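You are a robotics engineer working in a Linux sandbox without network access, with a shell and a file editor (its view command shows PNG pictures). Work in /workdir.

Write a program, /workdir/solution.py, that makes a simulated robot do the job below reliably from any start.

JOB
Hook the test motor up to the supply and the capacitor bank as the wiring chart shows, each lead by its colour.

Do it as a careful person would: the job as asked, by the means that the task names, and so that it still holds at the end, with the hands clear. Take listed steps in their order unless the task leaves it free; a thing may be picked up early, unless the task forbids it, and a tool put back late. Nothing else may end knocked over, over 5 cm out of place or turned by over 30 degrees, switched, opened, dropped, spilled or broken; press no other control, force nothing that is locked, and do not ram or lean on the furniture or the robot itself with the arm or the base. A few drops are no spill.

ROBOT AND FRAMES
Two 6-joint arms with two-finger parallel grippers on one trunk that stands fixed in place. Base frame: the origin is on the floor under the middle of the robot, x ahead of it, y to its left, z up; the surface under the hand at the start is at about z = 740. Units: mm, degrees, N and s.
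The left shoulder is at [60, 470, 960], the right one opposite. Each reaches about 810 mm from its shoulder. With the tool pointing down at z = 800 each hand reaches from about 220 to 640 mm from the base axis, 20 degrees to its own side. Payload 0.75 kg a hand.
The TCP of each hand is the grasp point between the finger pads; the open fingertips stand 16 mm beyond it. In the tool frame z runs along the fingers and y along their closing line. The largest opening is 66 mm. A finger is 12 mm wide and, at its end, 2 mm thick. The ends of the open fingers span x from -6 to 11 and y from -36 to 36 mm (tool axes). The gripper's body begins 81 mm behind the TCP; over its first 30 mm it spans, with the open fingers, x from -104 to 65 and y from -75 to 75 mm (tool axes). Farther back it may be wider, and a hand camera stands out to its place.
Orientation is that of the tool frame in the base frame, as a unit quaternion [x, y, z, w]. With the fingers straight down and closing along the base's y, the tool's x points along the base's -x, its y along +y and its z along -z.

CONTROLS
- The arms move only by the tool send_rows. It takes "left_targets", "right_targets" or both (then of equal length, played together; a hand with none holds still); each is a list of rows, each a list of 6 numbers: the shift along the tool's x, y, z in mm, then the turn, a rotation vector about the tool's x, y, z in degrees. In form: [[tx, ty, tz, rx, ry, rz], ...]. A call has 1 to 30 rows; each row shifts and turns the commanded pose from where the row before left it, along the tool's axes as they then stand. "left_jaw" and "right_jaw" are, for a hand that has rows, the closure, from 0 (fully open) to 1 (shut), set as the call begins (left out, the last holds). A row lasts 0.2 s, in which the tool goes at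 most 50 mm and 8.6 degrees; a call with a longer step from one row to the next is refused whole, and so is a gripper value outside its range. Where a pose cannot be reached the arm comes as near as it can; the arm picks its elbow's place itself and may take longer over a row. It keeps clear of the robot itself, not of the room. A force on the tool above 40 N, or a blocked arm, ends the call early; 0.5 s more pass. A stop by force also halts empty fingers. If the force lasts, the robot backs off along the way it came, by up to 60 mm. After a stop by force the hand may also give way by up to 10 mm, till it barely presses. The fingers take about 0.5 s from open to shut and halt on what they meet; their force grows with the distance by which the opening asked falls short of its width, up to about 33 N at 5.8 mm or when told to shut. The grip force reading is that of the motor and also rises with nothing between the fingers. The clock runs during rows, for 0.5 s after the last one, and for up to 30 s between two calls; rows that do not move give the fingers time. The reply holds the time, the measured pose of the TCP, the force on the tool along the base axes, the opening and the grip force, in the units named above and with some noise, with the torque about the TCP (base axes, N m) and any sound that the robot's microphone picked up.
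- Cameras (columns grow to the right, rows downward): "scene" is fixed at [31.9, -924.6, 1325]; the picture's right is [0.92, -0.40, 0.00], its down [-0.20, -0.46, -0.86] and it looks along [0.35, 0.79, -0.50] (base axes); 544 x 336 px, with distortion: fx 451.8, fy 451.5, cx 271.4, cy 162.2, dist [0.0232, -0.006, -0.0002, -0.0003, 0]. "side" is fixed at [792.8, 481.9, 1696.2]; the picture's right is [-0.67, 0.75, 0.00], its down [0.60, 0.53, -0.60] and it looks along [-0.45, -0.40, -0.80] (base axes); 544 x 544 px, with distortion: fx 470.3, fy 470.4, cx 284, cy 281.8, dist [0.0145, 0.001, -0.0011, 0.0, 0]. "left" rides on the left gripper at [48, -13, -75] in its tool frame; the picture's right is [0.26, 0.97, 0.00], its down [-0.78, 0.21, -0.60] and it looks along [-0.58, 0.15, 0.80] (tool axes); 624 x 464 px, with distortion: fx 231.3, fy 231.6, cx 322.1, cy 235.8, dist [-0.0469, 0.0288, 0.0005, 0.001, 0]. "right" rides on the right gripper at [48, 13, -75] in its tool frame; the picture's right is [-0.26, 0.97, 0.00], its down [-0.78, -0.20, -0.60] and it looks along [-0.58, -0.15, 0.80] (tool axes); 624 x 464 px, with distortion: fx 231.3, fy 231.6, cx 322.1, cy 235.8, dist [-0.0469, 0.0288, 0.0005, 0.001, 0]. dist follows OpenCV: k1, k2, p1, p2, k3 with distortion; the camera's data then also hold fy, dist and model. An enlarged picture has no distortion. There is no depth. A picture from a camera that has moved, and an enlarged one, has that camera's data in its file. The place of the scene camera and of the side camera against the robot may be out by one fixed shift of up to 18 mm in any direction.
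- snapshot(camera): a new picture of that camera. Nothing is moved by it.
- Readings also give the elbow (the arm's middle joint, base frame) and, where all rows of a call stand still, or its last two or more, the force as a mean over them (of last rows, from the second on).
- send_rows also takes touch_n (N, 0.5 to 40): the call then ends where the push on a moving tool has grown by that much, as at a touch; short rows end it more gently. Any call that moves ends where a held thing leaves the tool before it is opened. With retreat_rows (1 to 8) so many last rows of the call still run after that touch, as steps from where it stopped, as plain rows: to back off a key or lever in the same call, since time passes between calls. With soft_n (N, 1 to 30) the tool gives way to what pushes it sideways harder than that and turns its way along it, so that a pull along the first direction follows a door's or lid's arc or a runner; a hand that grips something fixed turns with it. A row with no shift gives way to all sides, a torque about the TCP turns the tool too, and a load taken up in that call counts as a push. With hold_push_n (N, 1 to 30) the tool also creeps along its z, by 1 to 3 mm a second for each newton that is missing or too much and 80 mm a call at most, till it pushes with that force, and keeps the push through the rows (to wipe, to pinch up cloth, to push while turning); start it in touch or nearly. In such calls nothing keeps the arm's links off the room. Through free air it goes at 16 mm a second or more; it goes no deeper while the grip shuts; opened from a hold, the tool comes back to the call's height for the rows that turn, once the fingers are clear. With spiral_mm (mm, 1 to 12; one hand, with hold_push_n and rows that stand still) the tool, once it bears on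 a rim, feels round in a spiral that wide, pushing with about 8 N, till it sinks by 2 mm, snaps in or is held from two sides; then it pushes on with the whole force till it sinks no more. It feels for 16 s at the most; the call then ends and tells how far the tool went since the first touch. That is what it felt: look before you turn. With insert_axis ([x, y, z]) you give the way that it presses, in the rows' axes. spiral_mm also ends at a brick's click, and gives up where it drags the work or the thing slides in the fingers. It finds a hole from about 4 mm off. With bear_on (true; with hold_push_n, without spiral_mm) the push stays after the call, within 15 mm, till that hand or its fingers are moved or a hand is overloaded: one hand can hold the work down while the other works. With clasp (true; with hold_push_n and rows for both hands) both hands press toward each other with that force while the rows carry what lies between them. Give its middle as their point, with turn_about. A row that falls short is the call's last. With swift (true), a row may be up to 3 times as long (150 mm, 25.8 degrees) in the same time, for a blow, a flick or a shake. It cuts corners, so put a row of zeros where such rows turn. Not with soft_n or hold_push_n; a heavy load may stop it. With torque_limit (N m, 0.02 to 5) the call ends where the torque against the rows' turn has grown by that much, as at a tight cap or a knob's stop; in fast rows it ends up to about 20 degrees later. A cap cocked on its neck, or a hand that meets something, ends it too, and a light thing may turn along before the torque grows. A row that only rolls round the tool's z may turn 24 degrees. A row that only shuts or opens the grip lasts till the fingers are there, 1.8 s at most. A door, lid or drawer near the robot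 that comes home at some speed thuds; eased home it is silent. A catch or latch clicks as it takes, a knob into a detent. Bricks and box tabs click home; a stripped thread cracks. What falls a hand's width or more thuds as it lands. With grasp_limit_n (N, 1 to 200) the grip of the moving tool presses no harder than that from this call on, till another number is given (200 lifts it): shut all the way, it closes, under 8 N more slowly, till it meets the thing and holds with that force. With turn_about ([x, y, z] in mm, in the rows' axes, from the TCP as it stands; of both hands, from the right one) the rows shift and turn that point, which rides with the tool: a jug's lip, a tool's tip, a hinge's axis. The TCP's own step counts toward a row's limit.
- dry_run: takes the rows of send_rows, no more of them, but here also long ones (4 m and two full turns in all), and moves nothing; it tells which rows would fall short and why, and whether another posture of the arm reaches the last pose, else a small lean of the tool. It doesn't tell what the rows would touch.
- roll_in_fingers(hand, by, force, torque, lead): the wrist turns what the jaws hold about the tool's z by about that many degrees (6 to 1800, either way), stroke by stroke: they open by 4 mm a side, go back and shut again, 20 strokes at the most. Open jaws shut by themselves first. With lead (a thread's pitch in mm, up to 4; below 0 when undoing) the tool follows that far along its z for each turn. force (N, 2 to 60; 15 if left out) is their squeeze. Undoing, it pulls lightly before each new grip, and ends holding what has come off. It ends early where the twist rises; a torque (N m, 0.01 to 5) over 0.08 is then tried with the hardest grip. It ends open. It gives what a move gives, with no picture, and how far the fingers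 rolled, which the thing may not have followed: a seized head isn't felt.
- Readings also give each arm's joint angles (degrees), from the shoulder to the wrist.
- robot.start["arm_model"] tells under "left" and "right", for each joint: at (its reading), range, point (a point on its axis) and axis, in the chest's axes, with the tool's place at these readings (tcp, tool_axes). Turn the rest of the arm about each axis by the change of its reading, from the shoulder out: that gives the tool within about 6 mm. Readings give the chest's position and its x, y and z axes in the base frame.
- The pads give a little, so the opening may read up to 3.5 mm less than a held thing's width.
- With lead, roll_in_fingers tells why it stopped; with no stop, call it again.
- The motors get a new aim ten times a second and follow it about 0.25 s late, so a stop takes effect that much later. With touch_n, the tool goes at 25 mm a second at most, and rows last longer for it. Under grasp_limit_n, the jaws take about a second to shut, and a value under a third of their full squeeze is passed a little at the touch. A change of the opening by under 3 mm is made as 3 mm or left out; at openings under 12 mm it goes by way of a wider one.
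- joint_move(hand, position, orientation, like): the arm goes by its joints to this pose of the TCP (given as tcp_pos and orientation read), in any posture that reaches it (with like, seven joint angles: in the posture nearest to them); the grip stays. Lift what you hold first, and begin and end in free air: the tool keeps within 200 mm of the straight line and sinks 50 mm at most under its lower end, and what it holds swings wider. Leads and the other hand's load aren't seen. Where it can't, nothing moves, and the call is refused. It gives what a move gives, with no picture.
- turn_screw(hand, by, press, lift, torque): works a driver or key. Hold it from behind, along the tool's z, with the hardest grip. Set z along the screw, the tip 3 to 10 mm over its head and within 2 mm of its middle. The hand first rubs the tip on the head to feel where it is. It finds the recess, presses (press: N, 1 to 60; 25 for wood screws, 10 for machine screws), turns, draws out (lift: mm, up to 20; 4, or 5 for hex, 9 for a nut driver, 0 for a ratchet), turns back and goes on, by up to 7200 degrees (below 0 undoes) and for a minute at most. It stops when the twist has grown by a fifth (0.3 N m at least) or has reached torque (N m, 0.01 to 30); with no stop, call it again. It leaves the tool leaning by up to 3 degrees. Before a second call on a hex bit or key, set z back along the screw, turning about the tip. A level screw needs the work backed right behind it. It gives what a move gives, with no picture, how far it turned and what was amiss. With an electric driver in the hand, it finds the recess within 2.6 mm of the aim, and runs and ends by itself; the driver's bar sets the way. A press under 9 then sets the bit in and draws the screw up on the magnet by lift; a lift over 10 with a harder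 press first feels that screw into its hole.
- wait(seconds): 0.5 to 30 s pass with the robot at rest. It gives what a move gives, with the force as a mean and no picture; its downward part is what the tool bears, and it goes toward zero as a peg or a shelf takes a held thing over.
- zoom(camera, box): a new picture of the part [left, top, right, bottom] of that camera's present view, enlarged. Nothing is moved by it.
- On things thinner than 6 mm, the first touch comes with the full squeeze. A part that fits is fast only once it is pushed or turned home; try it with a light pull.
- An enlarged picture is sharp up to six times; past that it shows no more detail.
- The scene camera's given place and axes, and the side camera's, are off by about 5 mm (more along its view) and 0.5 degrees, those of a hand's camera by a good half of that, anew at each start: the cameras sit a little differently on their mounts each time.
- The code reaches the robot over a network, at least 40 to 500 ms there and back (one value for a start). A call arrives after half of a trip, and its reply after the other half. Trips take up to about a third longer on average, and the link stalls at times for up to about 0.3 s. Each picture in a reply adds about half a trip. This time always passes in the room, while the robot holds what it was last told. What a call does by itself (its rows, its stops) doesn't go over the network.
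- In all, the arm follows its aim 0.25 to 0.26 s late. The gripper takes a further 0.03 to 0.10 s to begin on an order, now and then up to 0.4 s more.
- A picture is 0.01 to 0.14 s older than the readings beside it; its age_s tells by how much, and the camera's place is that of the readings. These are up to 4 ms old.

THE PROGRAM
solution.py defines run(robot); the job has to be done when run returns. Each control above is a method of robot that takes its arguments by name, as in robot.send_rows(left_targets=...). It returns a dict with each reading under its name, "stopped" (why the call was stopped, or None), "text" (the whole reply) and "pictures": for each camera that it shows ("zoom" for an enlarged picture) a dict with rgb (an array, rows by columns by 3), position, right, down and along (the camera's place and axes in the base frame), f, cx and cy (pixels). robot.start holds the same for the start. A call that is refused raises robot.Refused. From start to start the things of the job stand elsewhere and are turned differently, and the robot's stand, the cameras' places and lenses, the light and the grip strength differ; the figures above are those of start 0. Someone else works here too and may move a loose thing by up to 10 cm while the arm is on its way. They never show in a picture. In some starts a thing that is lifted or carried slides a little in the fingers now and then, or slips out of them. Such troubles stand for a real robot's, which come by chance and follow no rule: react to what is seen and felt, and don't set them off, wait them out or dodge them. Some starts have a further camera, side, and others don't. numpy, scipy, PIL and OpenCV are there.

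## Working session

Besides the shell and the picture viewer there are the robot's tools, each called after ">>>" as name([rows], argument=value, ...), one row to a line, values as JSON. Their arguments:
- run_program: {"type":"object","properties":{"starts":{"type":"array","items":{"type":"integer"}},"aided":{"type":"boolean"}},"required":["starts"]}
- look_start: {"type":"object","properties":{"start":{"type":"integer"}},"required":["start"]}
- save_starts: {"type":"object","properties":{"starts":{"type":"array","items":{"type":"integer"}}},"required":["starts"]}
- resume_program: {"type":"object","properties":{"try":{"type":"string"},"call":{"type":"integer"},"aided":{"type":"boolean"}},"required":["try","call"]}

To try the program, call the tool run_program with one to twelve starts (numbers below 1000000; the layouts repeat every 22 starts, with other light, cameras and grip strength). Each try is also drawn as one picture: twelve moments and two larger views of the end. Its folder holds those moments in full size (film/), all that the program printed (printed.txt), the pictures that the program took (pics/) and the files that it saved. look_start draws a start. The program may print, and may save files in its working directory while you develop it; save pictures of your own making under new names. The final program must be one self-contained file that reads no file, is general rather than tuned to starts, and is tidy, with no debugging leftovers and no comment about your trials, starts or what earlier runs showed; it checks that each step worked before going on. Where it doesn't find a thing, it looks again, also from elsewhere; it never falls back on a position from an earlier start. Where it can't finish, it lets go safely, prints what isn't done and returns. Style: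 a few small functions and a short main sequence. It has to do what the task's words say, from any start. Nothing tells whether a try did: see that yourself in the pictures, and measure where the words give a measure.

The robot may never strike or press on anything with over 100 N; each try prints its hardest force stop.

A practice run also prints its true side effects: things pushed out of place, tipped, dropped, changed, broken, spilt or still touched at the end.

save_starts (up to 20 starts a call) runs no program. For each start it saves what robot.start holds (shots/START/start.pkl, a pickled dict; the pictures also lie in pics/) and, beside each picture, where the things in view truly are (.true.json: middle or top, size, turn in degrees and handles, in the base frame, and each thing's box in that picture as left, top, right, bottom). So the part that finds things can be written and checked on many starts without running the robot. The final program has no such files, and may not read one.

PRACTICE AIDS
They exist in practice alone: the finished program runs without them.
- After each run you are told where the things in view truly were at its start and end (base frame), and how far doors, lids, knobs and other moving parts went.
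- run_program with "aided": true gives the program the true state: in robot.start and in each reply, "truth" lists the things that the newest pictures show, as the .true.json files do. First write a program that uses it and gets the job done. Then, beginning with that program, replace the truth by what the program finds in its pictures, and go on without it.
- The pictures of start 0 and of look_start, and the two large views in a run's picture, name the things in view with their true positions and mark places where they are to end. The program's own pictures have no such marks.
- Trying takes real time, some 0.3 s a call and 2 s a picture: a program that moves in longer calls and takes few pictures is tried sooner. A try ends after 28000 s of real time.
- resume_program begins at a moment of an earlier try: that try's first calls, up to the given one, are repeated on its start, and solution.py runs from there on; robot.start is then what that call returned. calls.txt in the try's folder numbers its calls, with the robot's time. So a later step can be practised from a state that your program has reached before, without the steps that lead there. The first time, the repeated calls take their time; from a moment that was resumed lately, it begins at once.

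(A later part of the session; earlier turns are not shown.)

```bash
cd /workdir && cat src/d_panel.py src/e_arm.py src/f_bench.py
```

```text
# The panel's frame lies in the motor's middle rear socket, with the base frame's axes.
BOXES = {"supply": (165, 8, "115 V,230 V,N,AUX,TEMP,EARTH"), "motor": (0, 0, "U1,U2,Z1,TH,PE,Z2"),
         "capacitor": (-165, 8, "COM,12 uF,16 uF,20 uF,25 uF,30 uF")}
SOCKETS = {label: np.array([-40.0 * (k // 3), y + 42 * (1 - k % 3), z])
           for y, z, labels in BOXES.values() for k, label in enumerate(labels.split(","))}
SOCKET_RINGS = [ring(7.1, 0, 24) + at for at in SOCKETS.values()]
BOX_HEIGHT = 48.0
PANEL_Z = TABLE_Z + BOX_HEIGHT


def search_panel(view, guess, spread, rounds=7, count=2000):
    """The pose near the guess at which the most sockets fall on dark rings in white."""
    bright = np.exp(view.tones[..., 2]) * (1 - view.hidden)
    white = np.percentile(bright, 98)
    centres = np.array(list(SOCKETS.values()))
    inner = ring(4.8, 0, 6)
    outer = np.array([(11, 0, 0), (8, 8, 0), (8, -8, 0), (0, 11, 0), (0, -11, 0), (0, 20, 0), (0, -20, 0)])
    pivot = 0.3 * view.camera[:3, 3] + 0.7 * view.hand[:3, 3]
    spots = place(guess, (centres[:, None] + np.vstack([inner, outer])).reshape(-1, 3)) - pivot
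    spread = np.array(spread, float)
    x = RANDOM.normal(size=(4 * count, 6))
    for k in range(rounds):
        turns = Rotation.from_rotvec(x[:, 3:] * spread[3:], degrees=True).as_matrix()
        pixels = view.project(spots @ turns.transpose(0, 2, 1) + (x[:, :3] * spread[:3] + pivot)[:, None])
        shade = sample(bright, pixels).reshape(len(x), len(centres), -1)
        ground = np.sort(shade[..., len(inner):], axis=-1)[..., 1:4].mean(-1) + 1
        rings = ramp(1 - shade[..., :len(inner)].mean(-1) / ground, 0.1, 0.7) * ramp(ground / white, 0.2, 0.6)
        score = rings.sum(1) - 0.03 * (x ** 2).sum(1)
        best = np.argsort(-score)[:max(count // 20 >> k, 10)]
        top = x[best[0]]
        x = x[RANDOM.choice(best, count)] + RANDOM.normal(size=(count, 6)) * 0.5 * 0.6 ** k * RANDOM.random((count, 1))
        x[0] = top
    return shift(pivot) @ twist(top * spread) @ shift(-pivot) @ guess


def spot_panel(view):
    """A rough pose of the panel, from the row of three white tops."""
    bright = np.exp(view.tones[..., 2])
    white = np.float32(ramp(bright / np.percentile(bright, 98), 0.7, 0.85) * ramp(view.tones[..., 1] - view.tint[1], 0.05, 0.15))
    flat, points = top_view(view, white, (150, -500), (800, 500), PANEL_Z + 5, 0.25)
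    best = (-np.inf, None)
    for yaw in range(-20, 21, 5):
        x, y, _ = np.moveaxis(place(turn("z", -yaw), block(range(-160, 161, 4), range(-300, 301, 4), (0,))), -1, 0)
        edge = np.maximum(np.abs(x + 16) - 52, np.abs(np.abs(np.abs(y) - 82.5) - 82.5) - 69)
        pattern = np.where(edge < 0, 1, -1.0 * (edge < 25)).reshape(81, -1)
        score = cv2.filter2D(flat, -1, pattern, borderType=cv2.BORDER_CONSTANT)
        at = points.reshape(-1, 3)[score.argmax()]
        best = max(best, (score.max(), shift(at[0], at[1], PANEL_Z) @ turn("z", yaw)), key=lambda item: item[0])
    return best[1]


# How far each joint comes to rest from its command (degrees), and its stiffness (N m per radian).
SAG = np.array([0.0, 1.0, 0.4, 0.0, 0.2, 0.0])
SLACK = np.array([0.08, 0.55, 0.27, 0.0, 0.1, 0.0])
STIFFNESS = np.array([60.0, 230.0, 250.0, 70.0, 135.0, 30.0])


class Arm:
    """One arm with its camera. Joint angles are as read; poses are true ones, once the arm is calibrated."""

    def __init__(self, robot, name):
        self.robot, self.name, self.side = robot, name, 1 if name == "left" else -1
        model = robot.start["arm_model"][name]
        shoulder, elbow, wrist = (np.array(model["point"][k]) for k in (1, 3, 5))
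        self.shoulder = shoulder + np.round(robot.start["chest position"])
        self.upper, self.fore, self.reach = norm(elbow - shoulder), norm(wrist - elbow), norm(model["tcp"] - wrist)
        self.crook = np.degrees(np.arccos((elbow - shoulder)[2] / self.upper)) * np.sign(
            (elbow - shoulder)[:2] @ (wrist - shoulder)[:2]) - model["at"][1]
        self.low, self.high = np.delete(np.array(model["range"]), 2, 0).T
        self.high[2] = 159  # folded further, the forearm would meet the upper arm
        self.errors, self.tint, self.heard = np.zeros(12), None, ""
        self.held, self.meant = None, None  # a plug's pose in the tool frame, as last seen and as the grip was meant
        self.firm = False  # whether the grip is one for plugging in
        self.read(robot.start)
        self.command = self.joints - SAG
        self.lens = robot.start["pictures"][name]
        self.given_mount = inv(self.read_pose) @ camera_pose(self.lens)

    def read(self, reply):
        name = self.name
        self.read_pose = frame(Rotation.from_quat(reply[name + "_orientation"]).as_matrix(), reply[name + "_tcp_pos"])
        self.joints = self.sharpen(np.delete(np.array(reply[name + "_joint angles"], float), 2), self.read_pose)
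        self.gap = reply[name + "_finger_gap"]
        self.force = np.array(reply.get(name + "_mean force", reply[name + "_wrist_force"]))
        self.heard += "".join(line for line in reply["text"].splitlines() if line.startswith("heard"))
        self.reply = reply

    @property
    def pose(self):
        return self.forward(self.joints)

    @property
    def mount(self):
        return self.given_mount @ twist(self.errors[6:])

    def chain(self, q):
        s = -self.side
        base = shift(self.shoulder) @ turn("z", s * q[0])
        elbow = base @ turn("y", q[1] + self.crook) @ shift(0, 0, self.upper) @ turn("y", q[2] - self.crook)
        wrist = elbow @ shift(0, 0, self.fore) @ turn("z", s * q[3]) @ turn("y", q[4]) @ turn("z", s * q[5])
        return wrist @ shift(0, 0, self.reach)

    def forward(self, q):
        return self.chain(q + self.errors[:6])

    def jacobian(self, q, point=np.eye(4)):
        """How a frame that rides on the tool shifts and turns along its own axes, per degree of each joint."""
        back = inv(self.chain(q) @ point)
        return np.array([untwist(back @ self.chain(q + 0.01 * e) @ point) for e in np.eye(6)]).T / 0.01

    def sharpen(self, q, pose):
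        """Rounded joint angles, refined by the pose that was read with them."""
        slope = self.jacobian(q)
        return q + np.linalg.solve(slope.T @ slope + np.eye(6), slope.T @ untwist(inv(self.chain(q)) @ pose))

    def solve(self, pose):
        """The joint angles for a pose with the wrist bent forward, whether or not the arm can take them."""
        x, y, z = pose[:3, 3] - pose[:3, 2] * self.reach - self.shoulder
        far, s = np.clip(norm((x, y, z)), 120, self.upper + self.fore - 0.1), -self.side
        waist, slope = azimuth((x, y)), np.degrees(np.arctan2(np.hypot(x, y), z))
        lift = np.degrees(np.arccos((self.upper ** 2 + far ** 2 - self.fore ** 2) / (2 * self.upper * far)))
        drop = np.degrees(np.arccos((self.fore ** 2 + far ** 2 - self.upper ** 2) / (2 * self.fore * far)))
        m = (turn("z", waist) @ turn("y", slope + drop))[:3, :3].T @ pose[:3, :3]
        roll, bend, spin = np.degrees([np.arctan2(m[1, 2], m[0, 2]), np.arccos(np.clip(m[2, 2], -1, 1)),
                                       np.arctan2(m[2, 1], -m[2, 0])])
        return wrap(np.array([s * waist, slope - lift - self.crook, lift + drop + self.crook, s * roll, bend, s * spin])
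                    - self.errors[:6])

    def postures(self, pose, margin=4):
        """The joint angles that reach a pose with a margin to all limits, in a list that is empty if there are none."""
        q, far = self.solve(pose), norm(pose[:3, 3] - pose[:3, 2] * self.reach - self.shoulder)
        free = min((q - self.low).min(), (self.high - q).min(), q[4] / 1.5, self.upper + self.fore - far)
        return [q] if free > margin else []

    def toward(self, pose, q=None, point=np.eye(4), weights=(1, 1, 1, 3, 3, 3)):
        """The joint angles near q that bring a frame riding on the tool as close as they can to a pose."""
        q = self.joints if q is None else q
        weights, effort = np.array(weights, float), np.diag([0.1, 0.1, 0.1, 0.3, 0.3, 0.3]) ** 2
        for _ in range(6):
            slope = self.jacobian(q + self.errors[:6], point) * weights[:, None]
            miss = untwist(inv(self.forward(q) @ point) @ pose) * weights
            step = np.linalg.solve(slope.T @ slope + effort, slope.T @ miss)
            q = np.clip(q + step / max(np.abs(step).max() / 15, 1), self.low + 1, self.high - 1)
            if np.abs(step).max() < 0.05:
                break
        return q

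    def displaced(self, q, vector):
        """These joint angles with the tool moved by a vector and the wrist's joints as they are."""
        goal, q = self.forward(q)[:3, 3] + vector, q.copy()
        for _ in range(6):
            pose = self.forward(q)
            slope = pose[:3, :3] @ self.jacobian(q + self.errors[:6])[:3, :3]
            q[:3] += np.linalg.solve(slope.T @ slope + 0.05 * np.eye(3), slope.T @ (goal - pose[:3, 3])).clip(-15, 15)
            q[1:3] = np.clip(q[1:3], (self.low[1] + 4, self.crook + 10), self.high[1:3] - 4)
        return q

    def give(self, point):
        """How far a point that rides on the tool yields for each newton with which it is pushed up."""
        slope = np.degrees((self.pose @ point)[:3, :3] @ self.jacobian(self.joints + self.errors[:6], point)[:3])
        return slope @ (slope[2] / STIFFNESS) / 1000

    def check(self):
        if self.reply["stopped"]:
            self.command = self.joints
            raise Setback(self.reply["stopped"])

    def rows_to(self, end, speed):
        """How many rows it takes to bring the command to these joint angles."""
        line = np.linspace(self.command, end, 9)
        steps = np.array([untwist(inv(self.chain(a)) @ self.chain(b)) for a, b in zip(line, line[1:])])
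        return 1 + int(8 * max(norm(steps[:, :3], axis=1).max() / speed * 5, norm(steps[:, 3:], axis=1).max() / 8,
                               np.abs(line[1] - line[0]).max() / 12))

    def commands(self, path):
        """The commands for a path; in the last, each joint is told to go on by what will hold it back."""
        way = path[-1] - (path[-2] if len(path) > 1 else self.joints)
        last = np.where((np.abs(way) < 0.04) & (len(path) == 1), self.command, path[-1] - SAG + np.sign(way) * SLACK)
        return [q - SAG for q in path[:-1]] + [last]

    def move(self, *path, speed=200):
        move({self: path}, speed)

    def note_lag(self, before):
        """Brings the remembered command in line with where the free arm has come to rest."""
        way, lag = self.joints - before, self.joints - self.command - SAG
        self.command = self.joints - SAG - np.where(np.abs(way) > 0.1, -np.sign(way) * SLACK, lag.clip(-SLACK, SLACK))

    def swing(self, q):
        """Goes to these joint angles by the joints, whichever way the wrist is bent."""
        pose, before = self.chain(q - SAG), self.joints
        try:
            self.read(self.robot.joint_move(hand=self.name, position=pose[:3, 3].tolist(), like=np.insert(q, 2, 0).tolist(),
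                                            orientation=Rotation.from_matrix(pose[:3, :3]).as_quat().tolist()))
        except self.robot.Refused as refusal:
            raise Setback(refusal) from None
        self.check()
        self.command = q - SAG
        self.note_lag(before)

    def settle(self, pose, point=np.eye(4), within=1.0, speed=80, tries=4):
        """Brings a frame that rides on the tool to a nearby pose; gives the distance that is left."""
        for _ in range(tries):
            self.move(self.toward(pose, point=point), speed=speed)
            miss = norm((self.pose @ point - pose)[:3, 3])
            if miss < within:
                break
        return miss

    def bear(self, force, aim, point=np.eye(4)):
        """One step toward pushing with a force at a frame that rides on the tool, which is kept turned like the aim."""
        pose, slope = self.pose @ point, self.jacobian(self.joints + self.errors[:6], point)
        torque = np.degrees(slope[:3].T @ pose[:3, :3].T @ (force + self.force)) / 1000
        tilt = untwist(inv(pose) @ aim) * (0, 0, 0, 0.8, 0.8, 0.8)
        upright = np.linalg.solve(slope.T @ slope + 0.03 * np.eye(6), slope.T @ tilt)
        with suppress(Setback):
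            drive({self: [self.command + np.degrees(torque / STIFFNESS) + upright]}, speed=30)

    def grip(self, gap):
        self.held, self.firm = None, False
        for _ in range(3):
            with suppress(Setback):
                return send({self: np.zeros((3, 6))}, **{self.name + "_jaw": 1 - gap / 66})
        raise Setback("the fingers are held up")

    def look(self, point=None, width=None):
        """A picture from the hand's camera; with a point, enlarged to so many mm around it."""
        if point is None:
            picture = self.robot.snapshot(camera=self.name)["pictures"][self.name]
        else:
            whole = View(self.lens, self.pose @ self.mount)
            half = whole.size * np.clip(width * whole.pixels_per_mm(point) / whole.size[1], 1 / 6, 1) / 2
            middle = np.clip(whole.project(point), half, whole.size - half)
            box = np.r_[middle - half, middle + half].round().astype(int).tolist()
            picture = self.robot.zoom(camera=self.name, box=box)["pictures"]["zoom"]
        self.joints = self.sharpen(self.joints, camera_pose(picture) @ inv(self.given_mount))
        return View(picture, self.pose @ self.mount, self.pose, self.gap, self.tint)


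def send(rows, **options):
    """Plays rows on one arm or on both."""
    reply = next(iter(rows)).robot.send_rows(**{arm.name + "_targets": rows[arm].tolist() for arm in rows}, **options)
    for arm in rows:
        arm.read(reply)
        if reply["stopped"]:
            arm.command = arm.joints
    arm.check()


def drive(commands, speed):
    """Takes each arm's command through its joint angles, the arms keeping in step."""
    rows = {arm: [] for arm in commands}
    for ends in zip(*commands.values()):
        count = max(arm.rows_to(end, speed) for arm, end in zip(commands, ends))
        for arm, end in zip(commands, ends):
            poses = [arm.chain(q) for q in np.linspace(arm.command, end, count + 1)]
            rows[arm] += [untwist(inv(a) @ b) for a, b in zip(poses, poses[1:])]
            arm.command = end
    for parts in zip(*(np.array_split(steps, (len(steps) + 27) // 28) for steps in rows.values())):
        send({arm: np.vstack([part, np.zeros((2, 6))]) for arm, part in zip(rows, parts)})


def move(paths, speed):
    """Takes each arm through its postures in free air."""
    before = {arm: path[-2] if len(path) > 1 else arm.joints for arm, path in paths.items()}
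    drive({arm: arm.commands(path) for arm, path in paths.items()}, speed)
    for arm, path in paths.items():
        arm.note_lag(before[arm])
        if np.abs(arm.joints - path[-1]).max() > 60:
            log('  flipped', arm.joints, path[-1])
            arm.swing(path[-1])


def hand_pose(heading, lean):
    """The hand pointing down and leaning toward a heading, with its camera on that side."""
    return turn("z", heading) @ turn("y", 180 - lean) @ turn("z", 180)


def hand_points(gap):
    """Points on the outside of the hand, in the tool frame."""
    levels = ((16.5, -5.5, 1.5), (-2, -9, 9), (-20, -13, 17), (-33, -15, 30), (-50, -22, 33), (-70, -22, 33))
    finger = np.vstack([block((6, back), (gap / 2, gap / 2 + thick), (z,)) for z, back, thick in levels])
    return np.vstack([finger, finger * (1, -1, 1), block((40, 52, 64), (-26, 0, 26), (-64, -80, -100)),
                      block((-25, 25), range(-75, 76, 15), (-78, -111)),
                      *(block((x,), (-24, 0, 24), (z,)) for x, z in ((-55, -84), (-80, -86), (-104, -92), (-115, -117), (-78, -136))),
                      block((-32, 32), (-32, 32), (-140, -170, -200, -230))])


def platform_distance(points):
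    return np.maximum(points[..., 0] - 172, points[..., 2] - 832)


class Bench:
    """What is known of the bench: where the panel stands, and which sockets hold a plug."""

    def __init__(self, arms):
        self.arms, self.panel, self.sightings, self.chart_front = arms, None, [], {1: 205.0, -1: 205.0}
        self.filled, self.unsure = {}, set()  # the yaw of the plug in each socket, and where it may not be home

    @property
    def table(self):
        return self.panel[2, 3] - BOX_HEIGHT

    def other(self, arm):
        return next(other for other in self.arms.values() if other is not arm)

    def solids(self, cords=0):
        """The lower and upper corners of all that stands on the bench, in the panel's frame."""
        floor = -BOX_HEIGHT
        solids = [((-67, y - 69, floor), (35, y + 69, z)) for y, z, _ in BOXES.values()]
        solids += [((75, -65, floor), (202, 65, -43)), ((35, -55, floor), (100, 0, -25)), ((88, -48, floor), (186, 48, 100))]
        for side, front in self.chart_front.items():
            y = sorted((0, 265 * side))
            solids += [((front + 0.5 * max(top - 90, 0), y[0], floor), (600, y[1], top)) for top in (90, 170, 250, 330)]
        solids += [(SOCKETS[name] - (8 + cords, 8 + cords, 0), SOCKETS[name] + (8 + cords, 8 + cords, 38 + cords))
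                   for name in self.filled]
        return np.array(solids, float)

    def distance(self, points, cords=0):
        """How far each point is from the things on the bench and from the robot's own platform."""
        solids, local = self.solids(cords), place(inv(self.panel), points)[..., None, :]
        outside = np.maximum(solids[:, 0] - local, local - solids[:, 1])
        things = (norm(outside.clip(0), axis=-1) + outside.max(-1).clip(None, 0)).min(-1)
        return np.minimum(things, platform_distance(points))

    def floor(self, point):
        """The height of what a thing at this place would lie on."""
        at = place(inv(self.panel), point)[:2]
        tops = [high[2] for low, high in self.solids()[:6] if np.all(low[:2] < at) and np.all(at < high[:2])]
        return self.panel[2, 3] + max(tops, default=-BOX_HEIGHT)

    def note_free(self, point):
        """Takes the chart's stand to begin only behind a point at which a plug lies."""
        x, y, _ = place(inv(self.panel), point)
        if abs(y) < 290:
            self.chart_front[np.sign(y)] = max(self.chart_front[np.sign(y)], x + 45)

    def within(self, point):
        x, y, _ = place(inv(self.panel), point)
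        return -230 < x < 300 and abs(y) < 680

    def room(self, pose, gap, cords=0):
        """The room that is left round a hand at this pose; the fingertips may reach the table."""
        local = hand_points(gap)
        points = place(pose, local) + 10 * UP * (local[:, 2:] > 0)
        above = np.where(local[:, 2] > -30, np.inf, points[:, 2] - self.table)
        return (np.minimum(self.distance(points, cords), above) - 0.04 * norm(local, axis=1)).min()

    def path_room(self, arm, path, gap, cords=0):
        poses = [arm.forward(q) for a, b in zip(path, path[1:])
                 for q in np.linspace(a, b, int(np.abs((b - a) * (3, 3, 3, 1, 1, 1)).max() / 8) + 2)[1:]]
        return min(min(self.room(pose, gap, cords), pose[2, 3] - self.table) for pose in poses)

    def sight_panel(self, arm, view, doubt):
        """Finds the panel in a picture, near where it is expected, and learns from it; tells whether it could."""
        guess = search_panel(view, self.panel, np.array([3, 3, 3, 1, 1, 1]) * doubt)
        fits = [fit_shape([view], SOCKET_RINGS, guess @ shift(x, y, 0), np.array([4, 4, 4, 1.5, 1.5, 1.5]) * doubt,
                          dark_edge, (3.5, 2.5, 1.5, 0.7)) for x, y in product((0, -40, 40), (0, -42, 42))]
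        (_, rival), (pose, shares) = sorted(fits, key=lambda fit: (fit[1] > 0.7).sum())[-2:]
        centres = np.array(list(SOCKETS.values()))[shares > 0.7]
        log('  sight', arm.name, view.n, len(centres), (rival > 0.7).sum())
        if len(centres) < max(8, (rival > 0.7).sum() + 2):
            return False
        rays = place(inv(view.camera) @ pose, centres)
        self.sightings.append((arm.name, arm.joints, centres, rays / norm(rays, axis=1)[:, None]))
        if self.calibrate() < 0.6:
            return True
        log('  dropped')
        self.sightings.pop()
        self.calibrate()
        return False

    def calibrate(self):
        """Finds the joints' offsets, the cameras' seats and the panel's place that agree with all sightings."""
        spread = np.r_[np.tile([1.2, 0.5, 0.7, 3, 2.5, 3, 2.5, 2.5, 2.5, 0.3, 0.3, 0.3], 2), 50, 50, 2, 5]
        prior = np.r_[np.zeros(24), self.panel[:2, 3], PANEL_Z, 0]

        def misses(x):
            self.arms["left"].errors, self.arms["right"].errors = x[:12], x[12:24]
            self.panel = shift(x[24:27]) @ turn("z", x[27])
            cameras = [self.arms[name].forward(q) @ self.arms[name].mount for name, q, _, _ in self.sightings]
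            seen = [place(inv(camera) @ self.panel, s[2]) for camera, s in zip(cameras, self.sightings)]
            return np.concatenate([(x - prior) / spread] + [(at / norm(at, axis=1)[:, None] - s[3]).ravel() / 0.004
                                                            for at, s in zip(seen, self.sightings)])

        start = np.r_[self.arms["left"].errors, self.arms["right"].errors, self.panel[:3, 3], azimuth(self.panel[:, 0])]
        best = least_squares(misses, start, x_scale=spread, loss="soft_l1", f_scale=2, ftol=1e-4, max_nfev=30).x
        return np.sqrt(np.mean(misses(best) ** 2))


def viewpoints(bench, arm, target, distance, turns):
    """Clear postures from which the camera has the target in the open part of its picture, the nearest first."""
    found = []
    for heading, lean in turns:
        pose = hand_pose(heading, lean)
        pose[:3, 3] = target - place(pose, arm.mount[:3, 3] + distance * np.array([-0.31, 0.06 * arm.side, 0.95]))
        if pose[2, 3] > bench.table + 60 and bench.room(pose, 66, cords=40) > 25:
            found += arm.postures(pose, margin=8)
    return sorted(found, key=lambda q: np.abs(q - arm.joints).sum())


def home(arm):
    return arm.solve(shift(280, 540 * arm.side, 1040) @ hand_pose(180, 0))


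def travel(bench, arm, goal):
    """Takes the empty hand to a posture, over whatever is in the way."""
    start = arm.joints
    up, down = (arm.displaced(q, UP * max(bench.table + 220 - arm.forward(q)[2, 3], 0)) for q in (start, goal))
    enough = min(25, *(bench.room(arm.forward(q), arm.gap, cords=30) - 1 for q in (start, goal)))
    raised = [np.r_[q[0], home(arm)[1:3], q[3:]] for q in (up, down)]
    path = max(([up, down, goal], [up, *raised, down, goal]),
               key=lambda path: min(bench.path_room(arm, [start, *path], arm.gap, cords=30), enough))
    arm.move(*path, speed=240)


def calibrate_arm(bench, arm):
    """Shows the panel to a hand's camera from a round of viewpoints; tells whether it was seen often enough."""
    seen = 0
    for heading, lean, distance in CALIBRATION_VIEWS:
        turns = [((heading + change) * arm.side, lean) for change in (0, -20, 20)]
        for q in viewpoints(bench, arm, place(bench.panel, (-20, 80 * arm.side, 0)), distance, turns)[:1]:
            travel(bench, arm, q)
            seen += bench.sight_panel(arm, arm.look(), doubt=3 if seen < 3 else 1)
    travel(bench, arm, home(arm))
    return seen >= 4


def get_bearings(bench):
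    """Finds the panel, and calibrates both arms on it."""
    for arm in bench.arms.values():
        arm.move(home(arm))
        view = arm.look()
        ground = top_view(view, view.tones, (280, 560 * arm.side - 260), (420, 560 * arm.side + 260), TABLE_Z, 0.2)[0]
        arm.tint = np.median(ground.reshape(-1, 3), axis=0)
    for x, arm in product((330, 390), bench.arms.values()):
        arm.move(arm.solve(shift(x, 110 * arm.side, 1100) @ hand_pose(180, -10)))
        bench.panel, bench.sightings = spot_panel(arm.look()), []
        log('panel', untwist(bench.panel))
        if calibrate_arm(bench, arm) and calibrate_arm(bench, bench.other(arm)):
            return
    raise Setback("the sockets are not in sight")


CALIBRATION_VIEWS = [(-160, 10, 270), (-160, -15, 220), (-100, 20, 230), (-60, 45, 260), (-20, 20, 200),
                     (20, 40, 240), (70, 10, 220), (140, -10, 260)]
```

```bash
cd /workdir && cat src/g_plan.py src/h_search.py src/j_main.py
```

```text
OPENING = 28
# Lean of the hand toward the cord, turn about the vertical and lean to the side.
GRIPS = list(product((35, 28), (8, -8), (0,))) + list(product((35, 28, 15, 0, -20, -35), (0,), (0, 12, -12, 26, -26)))
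CATCH = shift(0, 0, -3.5) @ turn("y", 38 - 90) @ shift(0, 0, -6)  # the hand's pose in the frame of a hanging plug
LONGEST = 460.0  # how far one plug of a long lead hangs under the other


def hand_on_plug(lean, yaw=0, roll=0):
    """The hand's pose in the frame of a lying plug, with the fingertips just down on what the plug lies on."""
    pose = shift(0, 0, -3) @ turn("x", yaw) @ turn("z", roll) @ turn("y", lean - 90) @ shift(0, 0, -11.5)
    tips = place(pose, block((-5.5, 5.5), (-OPENING / 2, OPENING / 2), (16.5,)))
    return shift(-6.5 - tips[:, 0].min(), 0, 0) @ pose


def levelled(plug):
    """A plug's pose without its roll, and without a slope that is too slight to matter."""
    slope = np.degrees(np.arcsin(plug[2, 2]))
    return lying(plug[:3, 3], azimuth(plug[:, 2])) @ turn("y", slope if abs(slope) > 12 else 0)


def seated(bench, socket, yaw=0.0):
    """A plug's pose in a socket; at no yaw its x is toward the robot."""
    return bench.panel @ shift(SOCKETS[socket]) @ turn("z", yaw) @ turn("y", 180) @ shift(0, 0, -14)


def ease(bench, arm, q, gap):
    """How comfortable a posture is: 0 at best, and less the nearer it is to a thing or to a limit of the arm."""
    room = bench.room(arm.forward(q), gap)
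    limits = min((q - arm.low).min(), (arm.high - q).min(), q[4] - 3, q[2] - arm.crook - 12)
    return -np.inf if room < 0 else min(room - 12, 0) + min(limits - 15, 0)


def plugging_way(bench, arm, socket, held):
    """The best way to have a plug in a socket, as (ease, posture, yaw)."""
    best = (-np.inf, None, None)
    for yaw in range(-70, 71, 10):
        hand = seated(bench, socket, yaw) @ inv(held)
        sinking = platform_distance(place(shift(-40 * UP) @ hand, hand_points(12))).min()  # a push aims that much lower
        for q, above in product(arm.postures(hand), arm.postures(shift(25 * UP) @ hand)):
            if np.abs(q - above).max() < 40:
                score = ease(bench, arm, q, 24) - abs(yaw) / 16 + min(sinking - 12, 0)
                best = max(best, (score, q, yaw), key=lambda way: way[0])
    return best


def taking_ways(bench, plug):
    """Ways to take a lying plug; best are those in which it can be plugged in without a change of grip."""
    ways = []
    for arm, (lean, yaw, roll) in product(bench.arms.values(), GRIPS):
        for q in arm.postures(plug @ hand_on_plug(lean, yaw, roll)):
            score = ease(bench, arm, q, OPENING) - (abs(yaw) + abs(roll)) / 3
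            score += (lean - 35) / 2 if lean >= 28 else -18 - abs(lean - 15) / 8
            ways.append(SimpleNamespace(score=score, arm=arm, plug=plug, grip=(lean, yaw, roll), posture=q))
    return [way for way in ways if way.score > -np.inf]


def meeting_place(bench, giver, lead):
    """Where the lower plug of a raised lead is to hang: over the bare strip in front of the boxes, and anew after a setback."""
    y, z = [(50, 180), (20, 200), (80, 175), (0, 180), (60, 215)][lead.setbacks % 5]
    return np.array([place(bench.panel, (-120, 0, 0))[0], y * giver.side, bench.table + z])


def leeway(arm, lead, ahead, aside, up):
    """A step from one plug of a lead toward an arm's side, shortened for a short lead."""
    return np.array([ahead, aside * arm.side, up]) * min((lead.hang - 130) / 350, 1)


def hanging(arm, position):
    """The pose of a plug that hangs pin down, facing an arm's side."""
    return shift(position) @ turn("z", -90 * arm.side) @ turn("y", 180)


def facing_posture(arm, position):
    """The posture in which a hand points to the other's side and has a plug that hangs at a position in its fingers."""
    return arm.toward(hanging(arm, position) @ CATCH, np.array([40.0, 20, 110, 50, 45, -80]))


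def raised_posture(bench, arm, lead):
    """The posture in which the held plug stands pin up, with the other end of its lead at the meeting place."""
    top = shift(meeting_place(bench, arm, lead) + (-18, 0, lead.hang)) @ turn("z", 180)
    for tilt in (0, 20, 40, 60, 80):
        for q in arm.postures(top @ turn("y", -tilt) @ inv(arm.held)):
            return q
    raise Setback("the lead cannot be raised")


def upright(arm, q, position):
    """The posture with the fingers about straight down at a position and the hand rolled as in another posture."""
    down = arm.solve(shift(position) @ hand_pose(180, 0))
    down[2] = min(down[2], arm.high[2] - 4)
    down[3:] = 0, np.clip(180 - down[1] - down[2], 15, 120), np.clip(q[3] + q[5], -170, 170)
    return arm.displaced(down, position - arm.forward(down)[:3, 3])


def straight_path(arm, goal):
    """Postures that turn the wrist evenly on a straight way to a goal."""
    a, b = arm.pose[:3, 3], arm.forward(goal)[:3, 3]
    steps = [(arm.joints + share * (goal - arm.joints), a + share * (b - a)) for share in np.linspace(0, 1, 7)[1:-1]]
    return [arm.displaced(q, point - arm.forward(q)[:3, 3]) for q, point in steps] + [goal]


def wiring_order(bench, chart):
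    """The colours in an order that leaves the hands most room: the rear row of sockets before the front row."""
    def comfort(order):
        before, scores = dict(bench.filled), []
        for colour in order:
            for arm, socket in share_out(bench, chart[colour]).items():
                scores.append(plugging_way(bench, arm, socket, inv(CATCH))[0])
                bench.filled[socket] = 0
        bench.filled = before
        return -sum(score ** 2 for score in scores)

    rows = [[colour for colour in chart if (SOCKETS[chart[colour][1]][0] < 0) == front] for front in (False, True)]
    return [colour for row in rows for colour in max(permutations(row), key=comfort)]


def share_out(bench, sockets):
    """Which arm serves which socket of a lead, the motor's first."""
    outer, inner = sockets
    arm = bench.arms["left" if SOCKETS[outer][1] > 0 else "right"]
    return {bench.other(arm): inner, arm: outer}


SURVEYS = [(110, 330), (110, -330), (60, 500), (60, -500), (-130, 200), (-130, -200), (130, 170), (130, -170),
           (-130, 0), (-130, 420), (-130, -420), (0, 130), (0, -130)]


def send_home(bench, arm):
    if np.abs(arm.joints - home(arm)).max() > 5:
        travel(bench, arm, home(arm))


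def look_at(bench, target):
    """Takes the nearer hand to where it sees a point from above, and gives that arm, if either can."""
    for arm in sorted(bench.arms.values(), key=lambda arm: -arm.side * target[1]):
        for q in viewpoints(bench, arm, target, 310, product(range(0, 360, 30), (18, 35)))[:1]:
            send_home(bench, bench.other(arm))
            travel(bench, arm, q)
            return arm


def look_across(bench, arm, spot, first):
    """A close picture of a spot along another line than in a first one, in a list that is empty if there is none."""
    for q in viewpoints(bench, arm, spot, 280, product(range(0, 360, 20), (5, 20, 35))):
        a, b = spot - first.camera[:3, 3], spot - (arm.forward(q) @ arm.mount)[:3, 3]
        if a @ b < 0.94 * norm(a) * norm(b):
            travel(bench, arm, q)
            return [loose_view(bench, arm, spot, 130)]
    return []


def loose_view(bench, arm, *close_up):
    """A picture without the plugs that are in their sockets."""
    view = arm.look(*close_up)
    view.hide(PLUG, [seated(bench, *item) for item in bench.filled.items()])
    return view


def crowding(view, colour, plug):
    """How much of the ground on which the fingers will come down beside a plug is taken by other leads."""
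    ground = view.cover([place(plug, block((0,), (-20, 20), (-18, 22)))]) * (1 - view.cover([place(plug, 1.3 * BODY)]))
    others = np.max([view.likeness(other) for other in CHART if other != colour], axis=0)
    return (others * ground).sum() / (ground.sum() + 1)


def survey(bench, arm, colour, target):
    """The loose plugs of a colour that show from where the hand is, each with how crowded it lies."""
    plugs, sightings, floors = [], [], bench.table + np.arange(0, 73, 8)
    view = loose_view(bench, arm)
    spots = [pose[:3, 3] for _, pose in spot_lying([view], colour, target, 280, floors[:1]) if bench.within(pose[:3, 3])]
    for spot in sorted(spots, key=lambda spot: bench.floor(spot) > bench.table)[:6]:
        view = loose_view(bench, arm, spot, 110)
        if len(sightings) < 3 and spot_lying([view], colour, spot, 45, floors[:1]):
            sightings.append((spot, view))
    for spot, first in sightings:
        if any(norm(spot[:2] - plug[:2, 3]) < 16 for plug, _ in plugs):
            continue
        raised = spot + (first.camera[:3, 3] - spot) * 0.08
        views = [first, *look_across(bench, arm, raised, first)]
        for score, guess in spot_lying(views, colour, raised, 65, floors[:9 * len(views) - 8])[:6]:
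            if all(norm((guess - plug)[:2, 3]) > 16 for plug, _ in plugs):
                plug = measure_lying(views, colour, score, guess)
                if plug is not None and bench.within(plug[:3, 3]) and bench.floor(plug[:3, 3]) < plug[2, 3] + 5:
                    height = plug[2, 3] - bench.floor(plug[:3, 3]) - 7
                    plugs.append((shift(-height * UP * (height < 7)) @ plug, crowding(first, colour, plug)))
    log(' plugs', [(place(inv(bench.panel), p[:3, 3]).round(), round(azimuth(p[:, 2])), round(np.degrees(np.arcsin(p[2, 2]))), round(c, 2)) for p, c in plugs])
    return plugs


def find_lead(bench, lead):
    """Looks round the bench, first where the lead was last, for a way to take it; setbacks vary the choice."""
    targets = [place(bench.panel, (x, y, -BOX_HEIGHT)) for x, y in SURVEYS]
    near = targets[int(SOCKETS[CHART[lead.colour][0]][1] < 0)] if lead.last_seen is None else lead.last_seen
    targets = [near] + [target for target in targets[:2] if norm(target - near) > 80] + targets[2:]
    ways = []
    for k, target in enumerate(targets):
        arm = look_at(bench, target)
        plugs = [] if arm is None else survey(bench, arm, lead.colour, target)
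        for plug, _ in plugs:
            bench.note_free(plug[:3, 3])
        for plug, crowded in plugs:
            ways += [(way.score - 80 * crowded, way) for way in taking_ways(bench, levelled(plug))]
        if ways and max(score for score, _ in ways) > -40 - 5 * k:
            break
    if not ways:
        raise Setback("no plug is in sight and within reach")
    return max(ways, key=lambda item: item[0] + 3 * min(lead.setbacks, 4) * RANDOM.normal())[1]


CHART = {"red": ("230 V", "U1"), "blue": ("N", "U2"), "white": ("TEMP", "TH"), "black": ("COM", "Z1"),
         "green": ("EARTH", "PE"), "yellow": ("20 uF", "Z2")}


def recover(bench):
    """After a setback: backs low hands off, and notes which hand has lost its plug."""
    for arm in bench.arms.values():
        with suppress(Setback):
            if arm.pose[2, 3] < bench.table + 150:
                arm.move(arm.displaced(arm.joints, 30 * UP), speed=60)
        arm.read(arm.robot.wait(seconds=0.5))
        with suppress(Setback):
            if arm.gap < 2:
                arm.grip(OPENING)


def advance(bench, lead):
    """Takes the next step toward having both plugs of a lead in their sockets."""
    sockets = share_out(bench, CHART[lead.colour])
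    waiting = [arm for arm, socket in sockets.items() if socket not in bench.filled]
    holding = [arm for arm in waiting if arm.held is not None]
    ready = [arm for arm in holding if can_plug(bench, arm, sockets[arm])]
    unsure = [arm for arm, socket in sockets.items() if socket in bench.unsure]
    if ready == waiting and not unsure:
        plug_in(bench, ready[0], lead, sockets[ready[0]])
    elif len(waiting) < 2:
        arm = (unsure or [bench.other(waiting[0])])[0]
        for other in holding:
            other.move(*straight_path(other, waiting_posture(bench, other, lead, sockets[arm])), speed=120)
        if not holding:
            send_home(bench, bench.other(arm))
        unplug(bench, arm, sockets[arm])
    elif holding:
        hand_over(bench, lead, (ready or sorted(holding, key=lambda arm: arm.pose[2, 3]))[0])
    else:
        way = find_lead(bench, lead)
        log(' plan', way.score, way.arm.name, way.grip, way.posture)
        lead.last_seen = way.plug[:3, 3]
        pick(bench, lead.colour, way)


def missing(bench, colour):
    return [socket for socket in CHART[colour] if socket not in bench.filled or socket in bench.unsure]


def connect(bench, lead):
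    """Gets both plugs of a lead into their sockets, or lays it down after too many setbacks."""
    limit = lead.setbacks + 8
    for _ in range(40):
        if not missing(bench, lead.colour) or lead.setbacks >= limit:
            break
        checkpoint(lead.colour)
        try:
            advance(bench, lead)
        except Setback as setback:
            log(' setback', setback)
            overview('setback')
            lead.setbacks += 1
            recover(bench)
    overview(lead.colour)
    for arm in bench.arms.values():
        if arm.held is not None:
            with suppress(Setback):
                put_down(bench, arm, lead)


def put_down(bench, arm, lead):
    """Lays a held plug on the bench in front of the boxes."""
    middle = np.mean([SOCKETS[socket][1] for socket in CHART[lead.colour]])
    lead.last_seen = place(bench.panel, (-125, middle + 110 * arm.side, -BOX_HEIGHT))
    down = upright(arm, arm.joints, lead.last_seen + 35 * UP)
    try:
        arm.move(*straight_path(arm, arm.displaced(down, 130 * UP)), down, speed=100)
    finally:
        let_go(arm, 40)
    send_home(bench, arm)


def inspect(bench):
    """Looks the sockets over from either side, and takes note of any that has lost its plug."""
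    for arm in bench.arms.values():
        send_home(bench, bench.other(arm))
        turns = [(heading * arm.side, lean) for heading in (-150, -120, 180) for lean in (5, 15, 25)]
        for q in viewpoints(bench, arm, place(bench.panel, (-20, 60 * arm.side, 0)), 290, turns)[:1]:
            travel(bench, arm, q)
            view = arm.look(place(bench.panel, (-20, 70 * arm.side, 0)), 260)
            _, shares = fit_shape([view], SOCKET_RINGS, bench.panel, (2, 2, 2, 0.7, 0.7, 0.7), dark_edge, (2.5, 1.5, 0.7))
            log('  inspect', view.n, {s: round(share, 1) for s, share in zip(SOCKETS, shares)})
            for socket, share in zip(SOCKETS, shares):
                if share > 0.85:
                    bench.filled.pop(socket, None)
                    bench.unsure.discard(socket)
        send_home(bench, arm)


def run(robot):
    bench = Bench({name: Arm(robot, name) for name in ("left", "right")})
    try:
        get_bearings(bench)
        log(untwist(bench.panel), *[a.errors for a in bench.arms.values()])
        leads = [SimpleNamespace(colour=colour, hang=LONGEST, setbacks=0, last_seen=None) for colour in wiring_order(bench, CHART)]
        bench.leads = leads; log([lead.colour for lead in leads])
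        wire(bench, leads)
    except Setback as setback:
        print("Stopped:", setback)
    for colour in CHART:
        for socket in missing(bench, colour):
            print(f"Not done: the {colour} lead is not plugged into {socket}.")


def wire(bench, leads):
    for _ in range(3):
        for lead in leads:
            if missing(bench, lead.colour):
                connect(bench, lead)
        with suppress(Setback):
            inspect(bench)
        if not any(missing(bench, lead.colour) for lead in leads):
            break
```

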